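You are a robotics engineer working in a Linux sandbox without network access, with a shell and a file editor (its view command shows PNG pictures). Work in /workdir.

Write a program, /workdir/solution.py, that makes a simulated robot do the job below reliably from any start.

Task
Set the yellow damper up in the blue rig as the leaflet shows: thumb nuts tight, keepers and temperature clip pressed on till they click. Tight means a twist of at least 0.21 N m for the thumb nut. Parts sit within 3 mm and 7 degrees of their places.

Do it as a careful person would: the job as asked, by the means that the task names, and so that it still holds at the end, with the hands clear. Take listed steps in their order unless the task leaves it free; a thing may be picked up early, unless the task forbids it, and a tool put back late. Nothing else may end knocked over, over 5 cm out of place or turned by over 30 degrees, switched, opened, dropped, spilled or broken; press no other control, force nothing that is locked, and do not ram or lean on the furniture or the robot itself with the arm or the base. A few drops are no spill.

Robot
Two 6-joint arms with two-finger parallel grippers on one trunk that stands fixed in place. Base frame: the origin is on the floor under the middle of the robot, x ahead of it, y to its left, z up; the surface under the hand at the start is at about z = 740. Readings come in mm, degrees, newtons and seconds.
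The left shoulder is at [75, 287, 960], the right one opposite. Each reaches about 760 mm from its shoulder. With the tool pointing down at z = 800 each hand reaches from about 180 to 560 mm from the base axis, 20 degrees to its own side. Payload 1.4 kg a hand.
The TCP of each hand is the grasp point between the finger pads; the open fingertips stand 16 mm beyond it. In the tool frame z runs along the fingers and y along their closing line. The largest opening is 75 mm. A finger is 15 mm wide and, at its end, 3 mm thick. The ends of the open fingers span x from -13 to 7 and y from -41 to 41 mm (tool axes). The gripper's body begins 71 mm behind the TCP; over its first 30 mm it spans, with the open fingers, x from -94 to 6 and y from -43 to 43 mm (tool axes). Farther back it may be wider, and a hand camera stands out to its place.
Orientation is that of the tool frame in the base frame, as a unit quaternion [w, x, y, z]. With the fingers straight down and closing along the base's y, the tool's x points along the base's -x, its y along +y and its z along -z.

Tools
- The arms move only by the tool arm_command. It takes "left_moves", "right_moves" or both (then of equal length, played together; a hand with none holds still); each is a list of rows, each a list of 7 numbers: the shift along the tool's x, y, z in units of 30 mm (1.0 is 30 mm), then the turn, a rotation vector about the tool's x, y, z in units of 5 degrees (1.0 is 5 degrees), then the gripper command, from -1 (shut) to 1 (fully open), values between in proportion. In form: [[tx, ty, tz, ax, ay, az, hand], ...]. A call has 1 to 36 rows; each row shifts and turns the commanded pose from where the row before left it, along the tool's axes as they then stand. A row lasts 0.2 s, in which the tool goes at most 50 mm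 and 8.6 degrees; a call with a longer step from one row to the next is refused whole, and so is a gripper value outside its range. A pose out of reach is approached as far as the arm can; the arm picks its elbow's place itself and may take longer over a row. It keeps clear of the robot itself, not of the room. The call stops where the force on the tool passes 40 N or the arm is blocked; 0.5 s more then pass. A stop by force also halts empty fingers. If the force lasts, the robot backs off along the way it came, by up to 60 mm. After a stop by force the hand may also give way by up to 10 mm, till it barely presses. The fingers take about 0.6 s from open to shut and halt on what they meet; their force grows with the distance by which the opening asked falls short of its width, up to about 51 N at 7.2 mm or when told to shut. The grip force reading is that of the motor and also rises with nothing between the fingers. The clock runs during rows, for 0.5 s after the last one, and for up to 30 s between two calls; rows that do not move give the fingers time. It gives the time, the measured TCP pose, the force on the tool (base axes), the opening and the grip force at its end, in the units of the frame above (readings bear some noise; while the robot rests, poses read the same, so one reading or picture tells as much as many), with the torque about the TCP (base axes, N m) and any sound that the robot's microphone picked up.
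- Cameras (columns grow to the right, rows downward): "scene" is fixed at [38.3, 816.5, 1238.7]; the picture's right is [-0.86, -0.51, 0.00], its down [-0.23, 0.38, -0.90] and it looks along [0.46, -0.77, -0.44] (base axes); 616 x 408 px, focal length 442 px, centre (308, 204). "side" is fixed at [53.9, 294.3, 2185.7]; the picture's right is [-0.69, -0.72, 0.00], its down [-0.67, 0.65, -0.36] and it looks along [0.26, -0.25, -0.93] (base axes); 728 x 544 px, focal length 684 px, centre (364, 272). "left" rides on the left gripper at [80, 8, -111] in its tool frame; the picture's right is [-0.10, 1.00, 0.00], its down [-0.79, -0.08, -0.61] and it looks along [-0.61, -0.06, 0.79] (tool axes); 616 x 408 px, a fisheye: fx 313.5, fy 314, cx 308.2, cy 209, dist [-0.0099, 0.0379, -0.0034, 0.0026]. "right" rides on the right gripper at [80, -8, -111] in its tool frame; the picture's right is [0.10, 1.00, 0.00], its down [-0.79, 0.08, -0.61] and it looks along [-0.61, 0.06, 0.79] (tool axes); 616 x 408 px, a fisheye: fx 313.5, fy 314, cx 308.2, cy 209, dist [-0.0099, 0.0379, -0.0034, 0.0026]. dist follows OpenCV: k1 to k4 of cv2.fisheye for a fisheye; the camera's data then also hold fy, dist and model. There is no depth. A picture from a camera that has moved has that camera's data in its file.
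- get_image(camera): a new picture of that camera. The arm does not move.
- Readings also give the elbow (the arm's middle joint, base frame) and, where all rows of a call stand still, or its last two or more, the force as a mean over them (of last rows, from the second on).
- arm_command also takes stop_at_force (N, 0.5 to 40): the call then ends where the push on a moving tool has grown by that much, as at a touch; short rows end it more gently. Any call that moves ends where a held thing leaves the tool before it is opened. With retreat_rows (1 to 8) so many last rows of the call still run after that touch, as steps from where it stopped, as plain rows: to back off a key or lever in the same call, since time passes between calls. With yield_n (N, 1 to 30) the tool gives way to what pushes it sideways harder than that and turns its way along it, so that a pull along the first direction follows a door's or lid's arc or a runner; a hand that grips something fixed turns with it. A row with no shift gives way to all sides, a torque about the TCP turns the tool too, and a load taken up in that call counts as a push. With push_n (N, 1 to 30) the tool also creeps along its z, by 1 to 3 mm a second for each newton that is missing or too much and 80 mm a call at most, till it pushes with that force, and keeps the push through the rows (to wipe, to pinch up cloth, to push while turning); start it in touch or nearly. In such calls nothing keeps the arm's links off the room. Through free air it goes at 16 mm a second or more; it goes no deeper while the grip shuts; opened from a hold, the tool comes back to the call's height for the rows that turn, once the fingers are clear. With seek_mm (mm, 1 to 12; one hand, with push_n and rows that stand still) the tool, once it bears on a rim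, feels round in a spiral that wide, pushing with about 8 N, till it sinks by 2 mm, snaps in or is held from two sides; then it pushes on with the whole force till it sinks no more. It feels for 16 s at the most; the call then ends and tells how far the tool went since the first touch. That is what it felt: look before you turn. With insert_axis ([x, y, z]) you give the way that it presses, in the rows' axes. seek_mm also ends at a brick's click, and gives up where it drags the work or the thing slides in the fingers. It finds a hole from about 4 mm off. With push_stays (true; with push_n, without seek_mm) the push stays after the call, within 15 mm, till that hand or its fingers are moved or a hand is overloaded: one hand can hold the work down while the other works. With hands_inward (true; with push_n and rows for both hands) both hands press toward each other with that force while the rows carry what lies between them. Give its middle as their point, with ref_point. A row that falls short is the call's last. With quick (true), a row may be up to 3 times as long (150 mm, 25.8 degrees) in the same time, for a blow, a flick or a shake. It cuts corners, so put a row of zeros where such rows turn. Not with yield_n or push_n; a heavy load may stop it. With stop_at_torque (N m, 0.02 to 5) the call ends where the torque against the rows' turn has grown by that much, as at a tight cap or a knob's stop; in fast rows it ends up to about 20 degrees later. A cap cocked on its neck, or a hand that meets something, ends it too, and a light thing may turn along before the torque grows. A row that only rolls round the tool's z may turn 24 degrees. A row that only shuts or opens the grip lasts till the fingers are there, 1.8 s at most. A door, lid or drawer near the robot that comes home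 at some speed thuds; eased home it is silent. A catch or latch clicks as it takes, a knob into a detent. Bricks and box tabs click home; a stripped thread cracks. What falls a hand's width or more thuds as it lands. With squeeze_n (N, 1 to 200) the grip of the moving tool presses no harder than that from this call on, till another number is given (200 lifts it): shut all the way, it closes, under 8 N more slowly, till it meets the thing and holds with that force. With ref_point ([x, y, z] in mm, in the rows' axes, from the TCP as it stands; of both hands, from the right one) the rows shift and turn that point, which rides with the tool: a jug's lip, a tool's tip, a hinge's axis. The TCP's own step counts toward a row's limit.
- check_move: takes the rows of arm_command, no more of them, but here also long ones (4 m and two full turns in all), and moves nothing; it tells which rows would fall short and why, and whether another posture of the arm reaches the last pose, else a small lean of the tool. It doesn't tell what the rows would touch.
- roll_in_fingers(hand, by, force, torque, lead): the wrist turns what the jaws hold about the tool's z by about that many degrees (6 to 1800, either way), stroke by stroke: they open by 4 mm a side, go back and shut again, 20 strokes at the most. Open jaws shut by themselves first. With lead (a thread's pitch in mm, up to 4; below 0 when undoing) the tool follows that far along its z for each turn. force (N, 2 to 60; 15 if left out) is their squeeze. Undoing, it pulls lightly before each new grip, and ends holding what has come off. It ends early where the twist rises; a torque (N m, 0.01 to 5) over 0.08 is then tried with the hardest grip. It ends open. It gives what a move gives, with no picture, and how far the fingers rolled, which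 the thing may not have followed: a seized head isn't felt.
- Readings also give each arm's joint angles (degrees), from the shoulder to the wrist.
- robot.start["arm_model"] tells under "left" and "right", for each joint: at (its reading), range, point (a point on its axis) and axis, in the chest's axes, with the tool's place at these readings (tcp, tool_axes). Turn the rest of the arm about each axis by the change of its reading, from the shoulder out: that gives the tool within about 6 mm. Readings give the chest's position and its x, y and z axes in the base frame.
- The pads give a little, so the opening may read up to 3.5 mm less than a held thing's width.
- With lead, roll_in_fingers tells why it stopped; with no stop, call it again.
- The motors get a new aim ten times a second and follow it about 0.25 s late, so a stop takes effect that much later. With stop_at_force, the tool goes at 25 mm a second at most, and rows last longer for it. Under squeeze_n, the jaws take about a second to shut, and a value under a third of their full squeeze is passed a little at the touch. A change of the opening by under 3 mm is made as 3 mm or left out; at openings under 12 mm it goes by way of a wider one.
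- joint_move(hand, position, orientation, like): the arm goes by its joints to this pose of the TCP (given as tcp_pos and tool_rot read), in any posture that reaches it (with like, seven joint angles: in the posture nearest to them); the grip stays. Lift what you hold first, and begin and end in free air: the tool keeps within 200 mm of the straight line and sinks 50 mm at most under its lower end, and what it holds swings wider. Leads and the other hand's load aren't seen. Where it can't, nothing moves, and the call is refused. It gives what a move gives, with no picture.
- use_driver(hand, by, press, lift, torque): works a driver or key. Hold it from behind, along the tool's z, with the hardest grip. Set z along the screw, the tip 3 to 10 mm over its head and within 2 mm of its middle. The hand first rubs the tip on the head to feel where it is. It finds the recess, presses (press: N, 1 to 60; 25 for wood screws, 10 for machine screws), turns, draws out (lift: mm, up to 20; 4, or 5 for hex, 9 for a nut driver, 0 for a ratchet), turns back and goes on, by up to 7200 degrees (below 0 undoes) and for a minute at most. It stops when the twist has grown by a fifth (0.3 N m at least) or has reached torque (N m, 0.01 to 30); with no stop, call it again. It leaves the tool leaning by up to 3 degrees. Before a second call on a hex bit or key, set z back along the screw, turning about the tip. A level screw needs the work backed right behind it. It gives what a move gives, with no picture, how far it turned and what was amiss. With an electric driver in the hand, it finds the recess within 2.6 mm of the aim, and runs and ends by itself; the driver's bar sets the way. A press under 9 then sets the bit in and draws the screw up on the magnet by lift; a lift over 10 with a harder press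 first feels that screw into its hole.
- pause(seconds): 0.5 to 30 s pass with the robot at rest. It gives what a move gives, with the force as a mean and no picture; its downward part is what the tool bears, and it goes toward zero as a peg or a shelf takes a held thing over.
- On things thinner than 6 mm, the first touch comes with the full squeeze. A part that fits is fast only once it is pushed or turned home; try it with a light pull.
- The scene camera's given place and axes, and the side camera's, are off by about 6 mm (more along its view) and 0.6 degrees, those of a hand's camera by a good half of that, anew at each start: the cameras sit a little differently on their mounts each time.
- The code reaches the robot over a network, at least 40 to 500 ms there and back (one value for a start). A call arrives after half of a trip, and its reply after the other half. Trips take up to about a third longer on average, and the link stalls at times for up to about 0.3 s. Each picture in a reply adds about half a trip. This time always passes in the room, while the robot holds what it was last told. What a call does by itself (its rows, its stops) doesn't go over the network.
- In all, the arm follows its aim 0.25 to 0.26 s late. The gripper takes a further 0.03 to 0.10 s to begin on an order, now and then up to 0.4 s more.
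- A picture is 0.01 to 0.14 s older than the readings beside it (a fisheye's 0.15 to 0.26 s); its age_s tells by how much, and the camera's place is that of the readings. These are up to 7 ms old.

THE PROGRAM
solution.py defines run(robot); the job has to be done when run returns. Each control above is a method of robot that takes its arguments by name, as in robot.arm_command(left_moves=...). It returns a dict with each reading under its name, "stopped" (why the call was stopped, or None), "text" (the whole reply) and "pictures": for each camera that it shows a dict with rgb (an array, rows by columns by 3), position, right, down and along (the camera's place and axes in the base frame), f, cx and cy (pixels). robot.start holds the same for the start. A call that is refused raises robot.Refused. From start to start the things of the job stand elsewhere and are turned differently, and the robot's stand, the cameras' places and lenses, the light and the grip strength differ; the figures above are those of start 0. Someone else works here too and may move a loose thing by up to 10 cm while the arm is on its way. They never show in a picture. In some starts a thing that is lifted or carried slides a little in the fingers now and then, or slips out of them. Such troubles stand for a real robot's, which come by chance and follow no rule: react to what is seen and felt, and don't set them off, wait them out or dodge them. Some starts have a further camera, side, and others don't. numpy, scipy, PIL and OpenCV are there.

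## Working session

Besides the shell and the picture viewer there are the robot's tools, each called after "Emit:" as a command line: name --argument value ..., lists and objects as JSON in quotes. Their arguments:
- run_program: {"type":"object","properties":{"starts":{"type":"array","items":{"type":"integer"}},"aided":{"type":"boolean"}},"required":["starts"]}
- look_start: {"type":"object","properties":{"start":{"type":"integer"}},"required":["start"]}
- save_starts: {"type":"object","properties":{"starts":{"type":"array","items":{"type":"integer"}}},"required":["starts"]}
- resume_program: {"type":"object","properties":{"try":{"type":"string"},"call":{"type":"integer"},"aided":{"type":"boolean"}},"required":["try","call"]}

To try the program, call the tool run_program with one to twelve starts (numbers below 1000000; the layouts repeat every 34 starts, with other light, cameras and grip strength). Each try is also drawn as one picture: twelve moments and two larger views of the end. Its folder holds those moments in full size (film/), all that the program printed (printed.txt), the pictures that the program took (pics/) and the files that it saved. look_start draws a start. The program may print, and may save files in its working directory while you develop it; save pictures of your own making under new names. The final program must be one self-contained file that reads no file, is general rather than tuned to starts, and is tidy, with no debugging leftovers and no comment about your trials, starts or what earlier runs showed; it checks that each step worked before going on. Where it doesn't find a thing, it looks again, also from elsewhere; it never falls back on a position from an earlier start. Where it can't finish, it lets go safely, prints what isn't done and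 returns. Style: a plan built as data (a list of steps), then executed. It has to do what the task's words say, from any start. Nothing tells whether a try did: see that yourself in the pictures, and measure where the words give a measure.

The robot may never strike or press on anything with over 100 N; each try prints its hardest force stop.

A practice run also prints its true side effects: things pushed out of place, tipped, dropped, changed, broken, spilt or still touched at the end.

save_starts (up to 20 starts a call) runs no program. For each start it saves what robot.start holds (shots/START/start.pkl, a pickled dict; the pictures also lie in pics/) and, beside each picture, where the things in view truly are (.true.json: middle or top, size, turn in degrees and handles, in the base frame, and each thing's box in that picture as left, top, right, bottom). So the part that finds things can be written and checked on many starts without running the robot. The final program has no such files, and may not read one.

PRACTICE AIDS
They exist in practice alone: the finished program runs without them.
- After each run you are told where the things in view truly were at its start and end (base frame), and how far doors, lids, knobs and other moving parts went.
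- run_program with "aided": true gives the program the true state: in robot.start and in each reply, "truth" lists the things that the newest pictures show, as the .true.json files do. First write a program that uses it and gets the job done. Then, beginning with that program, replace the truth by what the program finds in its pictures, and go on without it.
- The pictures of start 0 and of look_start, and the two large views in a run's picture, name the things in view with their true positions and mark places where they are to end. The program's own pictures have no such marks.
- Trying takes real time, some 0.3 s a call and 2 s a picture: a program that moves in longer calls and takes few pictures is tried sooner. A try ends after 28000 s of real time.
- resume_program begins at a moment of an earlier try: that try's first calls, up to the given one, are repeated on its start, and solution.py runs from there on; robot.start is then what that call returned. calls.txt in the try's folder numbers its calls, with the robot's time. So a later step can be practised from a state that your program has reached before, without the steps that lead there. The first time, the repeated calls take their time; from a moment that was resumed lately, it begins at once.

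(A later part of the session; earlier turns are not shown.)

```bash
cd /workdir && grep -v "rig step\|base step\|candidate" runs/048_start112/log.txt | sed 's/  */ /g; s/array//g' | cut -c1-260 | head -70; grep -v "rig step\|base step\|candidate" runs/048_start110/log.txt | sed 's/  */ /g; s/array//g' | awk '/checkpoint c11/{f=1} f' | cut -c1-260 | head -50
```

```text
[84 168] calibrated 22 44.48 [-0.01 0. -0.01 -0.02 -0.04 -0.19 -1.54 -0.33 1.76 -0. 0.47 -0.14 -0.42 0.13 0. -0.76 0.19 -0.25 -0.47 -0.12 -0.48 0.03 0.27 0.3 1.41 0.21 0. 0.07 0.18 -0.04 1.2 0.67 0.3
 -0. -0.37 0.14 0.17 -0.24 -0. -0.5 -0.01 -0.17 -0.14 -0.29 -0.01 -0.03 -0.27 0.72 0.84 -0.76 0. ]
[84 168] washer 0.48 639 [ 0.05 0.67 -0. 0. -0. 0. ]
[84 168] washer 0.49 594 [ 0.15 0.37 -0. -0. -0. 0. ]
[84 168] missing []
[84 168] checkpoint c0
[84 168] == load cell on its pad left 13.32 9.60 True 0.00 pitch 45.00 at [ 0. 0. 36.] [221.23 393.74 -0. ]
[88 206] pick look step [-0.35 0.46 -1.01 -0. 0. -0.18] sup 0.57 n 364 0.00
[100 229] shut 9.00 9.60 [-0.7 -1.02 -0.34 -0.42 0.31 -0.37]
[104 233] SETBACK forced drop
[136 297] closer [140.72 269.38 18. ] 90.00 3
[136 297] made out [(([330.88, 131.8 , 22.16]), 92, 0.29), (([288.12, 127.93, 18. ]), 90, 0.18), (([308.02, 127.9 , 259.09]), 94, 0.61), (([311.29, 124.3 , 266.59]), 85, 0.54), (([169.24, 90.18, 38.35]), 137, 0.33), (([138.88, 269.44, 18. ]), 90, 0.27)]
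[136 297] again load cell [(([308.02, 127.9 , 259.09]), 94)] [([595.0, 226.0, 758.0], -23.0, 90, [740.0, 776.0])]
[136 297] SETBACK no hand could take it
[242 535] closer [-34.22 199.18 32. ] 90.00 3
[242 535] made out [(([129.35, 281.72, 45.17]), 121, 0.47), (([133.1 , 286.96, 30.43]), 89, 0.23), (([139.16, 281.02, 45.47]), 88, 0.29), (([132.98, 283.43, 44.77]), 82, 0.35), (([139.4 , 276.78, 24.67]), 120, 0.35), (([-34.87, 197.46, 32. ]), 90, 0.0)]
[242 535] again load cell [(([129.35, 281.72, 45.17]), 121)] [([595.0, 226.0, 758.0], -23.0, 90, [740.0, 776.0])]
[242 535] == load cell on its pad left 37.95 9.60 False 0.00 pitch 65.19 at [ 0. 0. 46.] [114.7 269.88 73.71]
[246 560] pick look step [-0.27 -0.25 0.04 -0. 0. 0.1 ] sup 0.09 n 379 0.00
[252 573] pick look step [ 0. -0.03 0.01 -0. 0. 0.02] sup 0.04 n 398 0.00
[252 573] SETBACK it isn't where it was
[280 630] closer [138.69 269.68 18. ] 90.00 3
[280 630] made out [(([201.63, 136.19, 18. ]), 90, 0.18), (([163.77, 103.71, 34.6 ]), 46, 0.32), (([296.16, 124.87, 18. ]), 90, 0.13), (([202.04, 132.56, 150.55]), 97, 0.3), (([204.96, 138.44, 29.7 ]), 113, 0.2), (([138.93, 269.62, 18. ]), 90, 0.37)]
[280 630] again load cell [(([138.93, 269.62, 18. ]), 90)] [([595.0, 226.0, 758.0], -23.0, 90, [740.0, 776.0])]
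[280 630] aside temperature clip [143.28 233.15 9.8 ] None
[280 630] SETBACK no hand could take it
[308 721] closer [138.28 270.26 18. ] 90.00 3
[308 721] made out [(([168.26, 97.85, 27.67]), 46, 0.29), (([164.23, 101. , 18. ]), 90, 0.0), (([202.08, 127.95, 162.33]), 86, 0.47), (([176.66, 99.77, 12.84]), 0, 0.0), (([176.66, 99.77, 12.84]), 0, 0.0), (([138.31, 269.05, 18. ]), 90, 0.35)]
[308 721] again load cell [(([202.08, 127.95, 162.33]), 86)] [([595.0, 226.0, 758.0], -23.0, 90, [740.0, 776.0])]
[308 721] == load cell on its pad right 32.26 9.60 False 0.00 pitch 49.44 at [ 0. 0. 46.] [181.9 144.97 184.07]
[315 756] pick look step [-0.38 0. -0.28 0. 0. 0.16] sup 0.16 n 350 0.04
[321 770] pick look step [-0.53 0.26 -0.65 0. 0. -0.23] sup 0.15 n 378 0.03
[321 770] SETBACK it isn't where it was
[427 983] closer [139. 269.85 18. ] 90.00 3
[427 983] made out [(([138.65, 269.29, 18. ]), 90, 0.37), (([-43.29, 237.06, 32. ]), 90, 0.0), (([202.24, 126.37, 18. ]), 90, 0.17), (([-25.93, 244.35, 39.51]), 142, 0.0), (([-21.77, 222.65, 64.28]), 90, 0.0), (([138.65, 269.3 , 18. ]), 90, 0.37)]
[427 983] again load cell [(([138.65, 269.29, 18. ]), 90)] [([595.0, 226.0, 758.0], -23.0, 90, [740.0, 776.0])]
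[427 983] aside temperature clip [143.28 233.15 9.8 ] None
[427 983] SETBACK no hand could take it
[455 1070] closer [138.67 269.8 18. ] 90.00 3
[455 1070] made out [(([329.34, 131.26, 22.52]), 92, 0.28), (([306.54, 134.53, 18. ]), 90, 0.16), (([163.43, 90.74, 18. ]), 90, 0.15), (([309.38, 129.22, 18. ]), 90, 0.15), (([285.6 , 128.6 , 254.74]), 96, 0.27), (([138.94, 269.43, 18. ]), 90, 0.28)]
[467 1099] closer [ 14.02 184.16 47.07] 146.00 3
[467 1099] made out [(([145.83, 282.57, 39.5 ]), 131, 0.35), (([145.67, 287.08, 18. ]), 90, 0.17), (([140.74, 274.06, 17.62]), 90, 0.45), (([137.91, 279.81, 30.03]), 138, 0.28), (([169.46, 287.07, 12.84]), 0, 0.17), (([ 13.3 , 185.51, 47.07]), 146, 0.0)]
[467 1099] again load cell [(([140.74, 274.06, 17.62]), 90)] [([595.0, 226.0, 758.0], -23.0, 90, [740.0, 776.0])]
[467 1099] == load cell on its pad left 41.19 9.60 False 0.00 pitch 13.41 at [ 0. 0. 46.] [164.73 249.69 17.47]
[471 1126] pick look step [ 0.13 0.28 0.13 -0. 0. -0.12] sup 0.48 n 270 0.10
[477 1137] shut 0.00 9.60 [-1.34 -0.29 -0.07 -0.39 0.47 -0.24]
[478 1139] SETBACK the fingers didn't shut on it as they should
[585 1346] closer [140.24 269.69 18. ] 90.00 3
[585 1346] made out [(([169.65, 102.78, 27.14]), 48, 0.31), (([169.55, 98.52, 27.18]), 48, 0.3), (([198.88, 128.08, 140.42]), 104, 0.29), (([159.44, 103.34, 18. ]), 90, 0.0), (([159.46, 104.71, 18. ]), 90, 0.0), (([138.53, 269.46, 18. ]), 90, 0.41)]
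[585 1346] again load cell [(([138.53, 269.46, 18. ]), 90)] [([595.0, 226.0, 758.0], -23.0, 90, [740.0, 776.0])]
[585 1346] aside temperature clip [143.28 233.15 9.8 ] None
[585 1346] SETBACK no hand could take it
[613 1434] closer [139.77 269.67 18. ] 90.00 3
[613 1434] made out [(([166.53, 102.35, 33.06]), 46, 0.31), (([196.94, 135.66, 18. ]), 90, 0.18), (([284.96, 118.71, 18. ]), 90, 0.18), (([286.31, 118.69, 18. ]), 90, 0.18), (([286.03, 124.18, 18. ]), 90, 0.15), (([138.62, 269.6 , 18. ]), 90, 0.3)]
[625 1466] closer [ 15.69 180.88 47.07] 146.00 3
[625 1466] made out [(([138.59, 269.09, 18. ]), 90, 0.42), (([140.81, 274.12, 18. ]), 90, 0.39), (([142.08, 273.57, 18. ]), 90, 0.37), (([139.91, 268.55, 18. ]), 90, 0.33), (([139.91, 268.55, 18. ]), 90, 0.33), (([ 10.29, 184.17, 78.33]), 134, 0.0)]
[625 1466] again load cell [(([138.59, 269.09, 18. ]), 90)] [([595.0, 226.0, 758.0], -23.0, 90, [740.0, 776.0])]
[625 1466] aside temperature clip [143.28 233.15 9.8 ] None
[625 1466] SETBACK no hand could take it
[653 1554] closer [139.89 269.36 18. ] 90.00 3
[653 1554] made out [(([198.05, 135.79, 18. ]), 90, 0.18), (([167.58, 102.8 , 32.38]), 46, 0.33), (([287.33, 124.38, 18. ]), 90, 0.16), (([306.48, 118.73, 18. ]), 90, 0.15), (([321.33, 124.21, 18. ]), 90, 0.14), (([138.72, 269.56, 18. ]), 90, 0.29)]
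[665 1586] closer [ 16.47 184.77 47.07] 146.00 3
[665 1586] made out [(([138.54, 269.08, 18. ]), 90, 0.41), (([138.54, 269.08, 18. ]), 90, 0.41), (([140.73, 274.12, 18. ]), 90, 0.38), (([142.01, 273.57, 18. ]), 90, 0.36), (([142. , 273.57, 18. ]), 90, 0.36), (([ 14.7 , 183.45, 60.35]), 132, 0.28)]
[665 1586] again load cell [(([138.54, 269.08, 18. ]), 90)] [([595.0, 226.0, 758.0], -23.0, 90, [740.0, 776.0])]
[665 1586] aside temperature clip [143.28 233.15 9.8 ] None
[665 1586] SETBACK no hand could take it
[665 1586] STEP 0 FAILED cpu 378.42 [([595.0, 226.0, 758.0], -23.0, 90, [740.0, 776.0])]
[875 1832] checkpoint c11
[875 1832] == sensor on its studs left 6.30 16 True 0.00 pitch 5.00 at [ 0. 5. 10.] [-164.35 -6.98 -0. ]
[879 1841] pick look step [ 1.9 -0.66 0.19 -0. 0. -0.01] sup 0.71 n 231 0.00
[886 1854] shut 15.20 16 [-0.45 0.37 -0.29 -0.07 0.09 -0.09]
[890 1857] SETBACK forced drop
[902 1879] after step [ 0.52 -0.14 -0.37 -0.03 -0.02 0.06] sup 0.07 n 574 [0.07, 0.07, 0.07, 0.06, 0.08, 0.09, 0.07]
[902 1879] after step [ 0.52 -0.14 -0.37 -0.03 -0.02 0.06] sup 0.07 n 574 [0.07, 0.07, 0.07, 0.06, 0.08, 0.09, 0.07]
[902 1879] there 0.07 0.64 0.06
[930 1929] closer [-97.94 6.39 8. ] 90.00 3
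[930 1929] made out [(([-100.15, 1.5 , 5.98]), 176, 0.54), (([-97.72, 3.83, 10.94]), 152, 0.51), (([-100.14, 1.59, 5.97]), 176, 0.54), (([-99.53, 22.25, 5.91]), 176, 0.55), (([-100.48, 6.43, 9.99]), 0, 0.42), (([-97.72, 3.92, 10.96]), 152, 0.51)]
[930 1929] again sensor [(([-99.53, 22.25, 5.91]), 176)] [([414.0, 111.0, 748.0], -92.0, 90, [740.0, 756.0])]
[930 1929] SETBACK no hand could take it
[958 2010] closer [-99.81 6.83 4.21] 180.00 3
[958 2010] made out [(([ 32.41, 207.99, 18.21]), 180, 0.0), (([ 32.54, 226. , 18.21]), 180, 0.0), (([ 32. , 210.41, 22. ]), 90, 0.79), (([ 27.93, 209.43, 22. ]), 90, 0.79), (([ 30.9 , 198.8 , 23.99]), 0, 0.84), (([-100. , 6.61, 5.63]), 177, 0.52)]
[958 2010] again sensor [(([ 30.9 , 198.8 , 23.99]), 0)] [([414.0, 111.0, 748.0], -92.0, 90, [740.0, 756.0])]
[958 2010] == sensor on its studs left 14.27 5 True 0.00 pitch 10.00 at [ 0. -42. 10.5] [ 30.75 221.77 14. ]
[963 2034] pick look step [-0.49 -0. 0.01 0. -0. -0.1 ] sup 0.11 n 146 0.11
[969 2043] pick look step [-0.59 -0.01 0.01 -0. -0. -0.36] sup 0.20 n 173 0.11
[969 2043] SETBACK it isn't where it was
[997 2094] closer [-91.36 46.26 9.99] 0.00 3
[997 2094] made out [(([-100.07, 15.73, 4.21]), 180, 0.55), (([-100.49, -0.3 , 4.21]), 180, 0.52), (([-100.78, -12.72, 4.21]), 180, 0.48), (([-99.55, 35.46, 4.21]), 180, 0.44), (([-100.24, 15.8 , 9.99]), 0, 0.45), (([-96.17, 43.11, 20.25]), 57, 0.4)]
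[997 2094] again sensor [(([-100.07, 15.73, 4.21]), 180)] [([414.0, 111.0, 748.0], -92.0, 90, [740.0, 756.0])]
[997 2094] SETBACK no hand could take it
[1025 2179] closer [-99.15 6.58 4.21] 180.00 3
[1025 2179] made out [(([-100.08, 1.2 , 6.09]), 175, 0.53), (([-100.08, 1.28, 6.08]), 175, 0.52), (([-99.4 , 22.32, 6. ]), 175, 0.53), (([-100.09, 1.19, 6.09]), 175, 0.52), (([-99.38, 22.35, 5.96]), 175, 0.53), (([-100.09, 1.17, 6.09]), 175, 0.53)]
[1025 2179] again sensor [(([-99.4 , 22.32, 6. ]), 175)] [([414.0, 111.0, 748.0], -92.0, 90, [740.0, 756.0])]
[1025 2179] SETBACK no hand could take it
[1053 2262] closer [-98.97 6.86 4.21] 180.00 3
[1053 2262] made out [(([ 39.99, -65.08, 21.47]), 79, 0.0), (([ 39.88, -49.02, 21.71]), 78, 0.0), (([ 37.68, -45.32, 18.21]), 180, 0.0), (([-100.06, 6.43, 6.3 ]), 175, 0.51), (([-100.17, 1.11, 6.24]), 176, 0.5), (([-100.17, 1.18, 6.24]), 176, 0.5)]
[1053 2262] again sensor [(([-100.06, 6.43, 6.3 ]), 175)] [([414.0, 111.0, 748.0], -92.0, 90, [740.0, 756.0])]
[1053 2262] == sensor on its studs left 214.28 5 False 0.00 pitch 0.09 at [ 1.71 -34. 3.3 ] [-101.53 -16.48 16.29]
[1057 2289] pick look step [ 0.59 -0.15 0.22 0. 0. -0.29] sup 0.59 n 122 0.00
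[1070 2312] shut 0.00 5 [-2.85 -0.64 4.27 0.92 1.91 0.71]
[1071 2314] SETBACK the fingers didn't shut on it as they should
[1102 2368] closer [-95.34 5.68 4.21] 180.00 3
[1102 2368] made out [(([ 30.11, 206.86, 22. ]), 90, 0.0), (([ 34.19, 206.85, 22. ]), 90, 0.0), (([ 34.18, 192.95, 22. ]), 90, 0.0), (([ 30.11, 192.92, 22. ]), 90, 0.0), (([ 34.21, 202.85, 18.21]), 180, 0.0), (([-95.83, 5.98, 4.21]), 180, 0.42)]
[1102 2368] again sensor [(([-95.83, 5.98, 4.21]), 180)] [([419.0, 111.0, 748.0], -90.0, 90, [740.0, 756.0])]
[1102 2368] SETBACK no hand could take it
[1130 2452] closer [-97.52 4.36 8. ] 90.00 3
[1130 2452] made out [(([-94.07, 6.06, 8. ]), 90, 0.4), (([-98.21, 5.92, 8. ]), 90, 0.39), (([-95.38, 1.66, 4.21]), 180, 0.38), (([-95.42, 22.12, 4.21]), 180, 0.38), (([-94.23, 16.87, 8. ]), 90, 0.32), (([-98.21, 5.89, 8. ]), 90, 0.39)]
[1130 2452] again sensor [(([-94.07, 6.06, 8. ]), 90)] [([419.0, 111.0, 748.0], -90.0, 90, [740.0, 756.0])]
[1130 2452] SETBACK no hand could take it
[1159 2539] closer [-95.18 7.32 4.21] 180.00 3
[1159 2539] made out [(([ 34.35, 208.49, 22. ]), 90, 0.0), (([ 30.27, 208.51, 22. ]), 90, 0.0), (([ 30.26, 194.57, 22. ]), 90, 0.0), (([ 34.33, 194.59, 22. ]), 90, 0.0), (([ 34.31, 194.59, 18.21]), 180, 0.0), (([-96.06, 6.24, 4.21]), 180, 0.38)]
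[1159 2539] again sensor [(([-96.06, 6.24, 4.21]), 180)] [([419.0, 111.0, 748.0], -90.0, 90, [740.0, 756.0])]
[1159 2539] SETBACK no hand could take it
[1187 2622] closer [-95.88 4.53 4.21] 180.00 3
[1187 2622] made out [(([-94.42, 6.29, 8. ]), 90, 0.43), (([-98.57, 6.26, 8. ]), 90, 0.43), (([-95.49, 6.38, 4.21]), 180, 0.45), (([-95.5 , -0.37, 4.21]), 180, 0.43), (([-98.91, 6.25, 9. ]), 86, 0.49), (([-95.51, 6.31, 4.21]), 180, 0.45)]
[1187 2622] again sensor [(([-98.91, 6.25, 9. ]), 86)] [([419.0, 111.0, 748.0], -90.0, 90, [740.0, 756.0])]
[1187 2622] SETBACK no hand could take it
```

```bash
cd /workdir && grep -v "rig step\|base step" runs/048_start104/log.txt | sed 's/  */ /g; s/array//g' | awk '/checkpoint c12/{f=1} f' | cut -c1-230 | grep -v "held step\|dipped\|over \[\|push " | head -70; echo; grep -v "rig step\|base step\|candidate" runs/048_start108/log.txt | sed 's/  */ /g; s/array//g' | awk '/checkpoint c7/{f=1} f' | grep "closer\|made\|again\|SETB\|==\|shut" | cut -c1-260 | head -60
```

```text
[1087 1961] checkpoint c12
[1087 1961] == keeper on the left stud left 5.55 16 True 0.00 pitch 15.00 at [ 0. 0. 14.] [-222.95 414.82 0. ]
[1091 1971] pick look step [ 0.97 0.86 0.56 -0. 0. 0. ] sup 0.83 n 89 0.00
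[1094 1976] shut 14.70 16 [-0.67 0.6 -0.58 0.09 0.17 -0.1 ]
[1098 1978] SETBACK forced drop
[1194 2133] candidate keeper [-288.11 -304.12 5.36] 0.00 -0.00 0.36 0.25
[1194 2133] candidate keeper [-286.83 -304.2 9.34] 180.00 -90.00 0.50 0.22
[1194 2133] candidate keeper [-283.5 22.23 9.34] 180.00 90.00 0.49 0.20
[1194 2133] candidate keeper [-288.87 -304.16 7.78] 90.00 89.92 0.42 0.22
[1194 2133] candidate keeper [ 63.23 -154.01 7.78] 90.00 88.99 0.42 0.21
[1194 2133] candidate keeper [ 50.6 -156.91 19.36] 0.00 -0.00 0.37 0.24
[1194 2133] candidate keeper [ 49.58 -161.24 23.34] 180.00 90.00 0.39 0.18
[1209 2172] closer [-286.83 -304.2 9.34] 180.00 3
[1209 2172] made out [(([-287.81, -304.17, 9.34]), 180, 0.0)]
[1209 2172] closer [ 50.6 -156.91 19.36] 0.00 0
[1223 2203] closer [-283.5 22.23 9.34] 180.00 3
[1223 2203] made out [(([-282.89, 21.7 , 9.34]), 180, 0.0)]
[1223 2203] again keeper [(([-239.91, -342.23, 5.36]), 0)] [([440.0, 404.0, 755.0], 169.0, 0, [748.0, 763.0])]
[1223 2203] == keeper on the left stud left 11.38 16 True 0.00 pitch 35.00 at [-0. -0. 12.5] [-239.91 -342.23 0. ]
[1227 2212] pick look step [ 0.99 -0.73 0.93 0. 0. 0. ] sup 0.77 n 89 0.00
[1237 2227] shut 14.30 16 [ 0.94 -0.85 0.94 -0.04 -0.43 0.27]
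[1252 2250] down [ 0.16 -0.44 2.5 0.51 0.35 0.1 ] [1.1 1.2 1.2]
[1258 2258] after step [ 0.16 -0.1 0.63 0.01 0.05 0. ] sup 0.77 n 89 [0.77, 0.77, 0.28, 0.27]
[1258 2258] there 0.77 0.10 0.76
[1258 2258] STEP 12 ok cpu 22.45 [([440.0, 404.0, 755.0], 169.0, 0, [748.0, 763.0])]
[1258 2258] checkpoint c13
[1334 2388] candidate keeper [-287.09 -2.06 9.34] 180.00 -90.00 0.41 0.21
[1334 2388] candidate keeper [-285.09 -82.48 9.34] 180.00 90.00 0.41 0.18
[1334 2388] candidate keeper [-66.33 99.39 19.36] 0.00 -0.00 0.75 0.21
[1346 2417] closer [-66.33 99.39 19.36] 0.00 3
[1346 2417] made out [(([-63.52, 98.39, 62.95]), 12, 0.0)]
[1358 2440] closer [-287.09 -2.06 9.34] 180.00 3
[1358 2440] made out [(([-288.05, -2.25, 9.34]), 180, 0.0)]
[1370 2461] closer [-285.09 -82.48 9.34] 180.00 3
[1370 2461] made out [(([-284.61, -82.49, 9.34]), 180, 0.0)]
[1370 2461] SETBACK it is nowhere to be seen
[1446 2584] candidate keeper [-290.51 124.31 5.36] 0.00 0.00 0.48 0.32
[1446 2584] candidate keeper [-289.33 -295.8 5.36] 0.00 -0.00 0.46 0.19
[1446 2584] candidate keeper [-284.4 124.22 9.34] 180.00 -90.00 0.53 0.25
[1446 2584] candidate keeper [-291.18 123.79 7.78] 90.00 105.03 0.41 0.25
[1446 2584] candidate keeper [-288.31 122.57 7.78] 90.00 -179.77 0.40 0.36
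[1446 2584] candidate keeper [-290.95 -295.73 7.78] 90.00 91.06 0.39 0.22
[1446 2584] candidate keeper [ 34.98 218.26 19.36] 0.00 0.00 0.55 0.26
[1446 2584] candidate keeper [ 40.73 -157.9 19.36] 0.00 0.00 0.46 0.25
[1446 2584] candidate keeper [-62.67 95.57 23.34] 180.00 -90.00 0.53 0.27
[1446 2584] candidate keeper [ 34.05 212.08 23.34] 180.00 -90.00 0.48 0.28
[1458 2616] closer [-288.31 122.57 7.78] 90.00 3
[1458 2616] made out [(([-293.95, 121.51, 9.54]), 78, 0.0)]
[1471 2643] closer [ 34.05 212.08 23.34] 180.00 3
[1471 2643] made out [(([ 34.85, 211.99, 23.34]), 180, 0.0)]
[1483 2663] closer [-62.67 95.57 23.34] 180.00 3
[1483 2663] made out [(([-64.81, 98.41, 65.99]), 98, 0.0)]
[1483 2663] closer [ 40.73 -157.9 19.36] 0.00 0
[1483 2663] SETBACK it is nowhere to be seen
[1559 2791] candidate keeper [-284.61 -55.03 5.36] 0.00 0.00 0.35 0.31
[1559 2791] candidate keeper [-290.1 -142.24 5.36] 0.00 0.00 0.35 0.21
[1559 2791] candidate keeper [-286.47 -139.86 9.34] 180.00 90.00 0.48 0.20
[1559 2791] candidate keeper [-286.69 -59.24 9.34] 180.00 90.00 0.45 0.21
[1559 2791] candidate keeper [-289.1 -62.24 7.78] 90.00 90.11 0.42 0.37
[1559 2791] candidate keeper [-291.61 -140.89 7.78] 90.00 89.92 0.42 0.32
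[1559 2791] candidate keeper [-289.13 -57.02 7.78] 90.00 177.13 0.40 0.42
[1559 2791] candidate keeper [-289.02 -138.38 7.78] 90.00 1.16 0.40 0.25
[1559 2791] candidate keeper [ 37.52 -161.96 19.36] 0.00 -0.00 0.63 0.31
[1571 2824] closer [-289.13 -57.02 7.78] 90.00 3
[1571 2824] made out [(([-291.03, -56.17, 7.78]), 90, 0.0)]
[1571 2824] closer [ 37.52 -161.96 19.36] 0.00 0
[1585 2857] closer [-291.61 -140.89 7.78] 90.00 3
[1585 2857] made out [(([-292.12, -139.42, 7.78]), 90, 0.0)]
[1585 2857] SETBACK it is nowhere to be seen
[1659 2977] candidate keeper [-283.61 -61.77 5.36] 0.00 -0.00 0.45 0.21

[410 754] == washer on the load cell pin left 9.15 32 True 0.00 pitch 25.00 at [0. 0. 6.] [ 1.33 357.79 19. ]
[423 785] shut 30.10 32 [ 0.19 1.27 0.05 -0.29 -0.03 -0.03]
[427 788] SETBACK forced drop
[468 866] closer [ 22.76 190.29 16.04] 0.00 3
[468 866] made out [(([ 20.08, 195.31, 43.72]), 41, 0.0)]
[480 892] closer [ 5.01 284.62 10.04] 0.00 3
[480 892] made out [(([ 24.85, 293.45, 10.04]), 0, 0.15), (([ 26.98, 290.14, 34.43]), 67, 0.19), (([ 2.02, 282.25, 18.93]), 29, 0.17), (([ 23.27, 300.85, 10.04]), 0, 0.1), (([ 20.28, 294.57, 30.36]), 45, 0.17), (([ 7.39, 290.42, 30.81]), 7, 0.22)]
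[493 924] closer [-33.81 202.65 16.04] 0.00 3
[493 924] made out [(([-33.73, 202.84, 16.04]), 0, 0.21), (([-32.32, 199.58, 24.37]), 58, 0.28)]
[505 951] closer [-33.54 173.39 16.04] 0.00 3
[505 951] made out [(([-33.02, 172.86, 16.04]), 0, 0.19), (([-33.33, 172.94, 16.04]), 0, 0.19)]
[581 1089] closer [ 37.28 -173.92 16.04] 0.00 0
[595 1122] closer [ 41.5 -220.08 16.04] 0.00 3
[595 1122] made out [(([ 36.94, -212.34, 51.73]), 64, 0.0), (([ 38.26, -185.4 , 49.14]), 64, 0.0), (([ 38.27, -221.48, 49.08]), 64, 0.0)]
[595 1122] again washer [(([ 13.93, 298.87, 21.04]), 0)] [([590.0, 323.0, 769.0], -106.0, 64, [749.0, 789.0]), ([579.0, 426.0, 760.0], -78.0, 0, [759.0, 762.0])]
[595 1122] == washer on the load cell pin left 9.14 32 True 0.00 pitch 25.00 at [-0. -0. 6.] [ 13.93 298.87 19. ]
[608 1154] shut 29.80 32 [ 0.79 -0.93 -1.25 -0.03 0.19 -0.03]
[722 1351] closer [ 41.69 -213.07 16.04] 0.00 3
[722 1351] made out [(([ 37.56, -212.62, 50.62]), 64, 0.0), (([ 38.66, -183.77, 48.48]), 64, 0.0), (([ 37.62, -212.58, 50.52]), 64, 0.0)]
[722 1351] SETBACK it is nowhere to be seen
[810 1513] closer [ 40.45 -204.35 16.04] 0.00 3
[810 1513] made out [(([ 38.83, -205.01, 16.04]), 0, 0.0)]
[824 1544] closer [ 3.8 370.31 10.04] 0.00 3
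[824 1544] made out [(([ 7.2 , 364.56, 21.17]), 43, 0.18), (([ 7.13, 364.52, 21.24]), 43, 0.18), (([ 1.68, 376.13, 23.84]), 43, 0.16), (([-18.05, 361.81, 20.42]), 42, 0.15), (([ 1.7 , 376.09, 23.84]), 43, 0.17), (([ 5.25, 370.8 , 21.7 ]), 43, 0.17)]
[824 1544] SETBACK it is nowhere to be seen
[912 1720] closer [ -9.94 360.22 10.04] 0.00 3
[912 1720] made out [(([-11.08, 362.24, 10.04]), 0, 0.06), (([ 5.6 , 365.73, 25.22]), 47, 0.17), (([ 7.52, 366.46, 23.05]), 47, 0.18), (([ 5.62, 365.75, 25.2 ]), 47, 0.17), (([ 7.43, 366.42, 23.14]), 47, 0.17), (([ -9.81, 362.21, 10.04]), 0, 0.07)]
[925 1748] closer [-34.52 203.3 16.04] 0.00 3
[925 1748] made out [(([-35.09, 200.98, 25.7 ]), 66, 0.29), (([-32.76, 200.6 , 25.24]), 67, 0.25)]
[925 1748] SETBACK it is nowhere to be seen
[1002 1897] closer [ 37.81 -153.24 16.04] 0.00 0
[1002 1897] closer [39.81 67.09 16.04] 0.00 0
[1002 1897] SETBACK it is nowhere to be seen
[1090 2058] closer [ 37.73 175.04 16.04] 0.00 3
[1090 2058] made out [(([ 39.07, 175.54, 16.04]), 0, 0.0)]
[1102 2085] closer [-25.97 172.03 16.04] 0.00 3
[1102 2085] made out [(([-27.87, 174.9 , 49.93]), 52, 0.29), (([-27.85, 174.94, 49.89]), 52, 0.29)]
[1114 2108] closer [-11.3 359.59 10.04] 0.00 3
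[1114 2108] made out [(([-11.49, 359.33, 10.04]), 0, 0.11), (([-11.81, 362.5 , 10.04]), 0, 0.11), (([-12.38, 366.97, 10.04]), 0, 0.1), (([ 6.62, 367.79, 24.31]), 48, 0.2), (([ 6.78, 367.63, 24.18]), 48, 0.2), (([-11.47, 359.36, 10.04]), 0, 0.11)]
[1127 2140] closer [-33.71 203.46 16.04] 0.00 3
[1127 2140] made out [(([-30.29, 202.15, 27.12]), 53, 0.25), (([-33.64, 203.09, 16.04]), 0, 0.17)]
[1127 2140] SETBACK it is nowhere to be seen
[1215 2303] closer [ 39.32 198.34 16.04] 0.00 3
[1215 2303] made out [(([ 27.08, 201.46, 28.31]), 61, 0.45), (([ 42.31, 197.24, 21.67]), 32, 0.0)]
[1215 2303] == washer on the crosshead pin left 32.46 32 False 0.00 pitch 24.32 at [-6.71 1.8 8.23] [ 25.3 201.37 27.32]
[1232 2352] shut 0.00 32 [ 1.73 6.23 -4.91 2.3 0.2 -0.38]
[1233 2353] SETBACK the fingers didn't shut on it as they should
[1264 2411] closer [ 40.76 206.46 16.04] 0.00 3
[1264 2411] made out [(([ 39.77, 206.31, 16.04]), 0, 0.57), (([ 39.8 , 206.31, 16.04]), 0, 0.57)]
[1264 2411] again washer [(([ 39.77, 206.31, 16.04]), 0)] [([605.0, 334.0, 755.0], -168.0, 0, [754.0, 757.0]), ([564.0, 274.0, 821.0], -89.0, 0, [820.0, 823.0])]
[1264 2411] == washer on the crosshead pin left 32.12 32 False 0.00 pitch 20.00 at [ 2.97 0.8 11.4 ] [ 39.77 206.31 14. ]
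[1286 2452] shut 29.80 32 [-1.98 0.63 -3. -0.48 0.21 -0.27]
[1306 2486] == washer on the crosshead pin left 7.53 32 True 0.00 pitch 30.00 at [ 1.45 -0. 11.8 ] [-199.43 -79.98 0. ]
[1318 2508] shut 29.80 32 [-0.76 1.05 -2.88 0.57 0.15 -0.2 ]
[1349 2554] == thumb nut tight on the load cell pin left 4.64 30 True 120.00 pitch 20.00 at [ 0. 0. 11.5] [-263.67 -41.01 0. ]
[1361 2576] shut 29.40 30 [-0.05 0.09 0.35 0.15 -0.42 -0.12]
[1467 2814] == thumb nut tight on the crosshead pin right 11.57 30 True 60.00 pitch 40.00 at [ 0. 0. 11.5] [ -39.43 -337.38 -0. ]
[1481 2844] shut 28.80 30 [-0.07 0.61 0.97 -0.41 -0.62 0.19]
[1485 2846] SETBACK forced drop
[1527 2933] closer [ 6.72 23.2 26.78] 51.00 3
```

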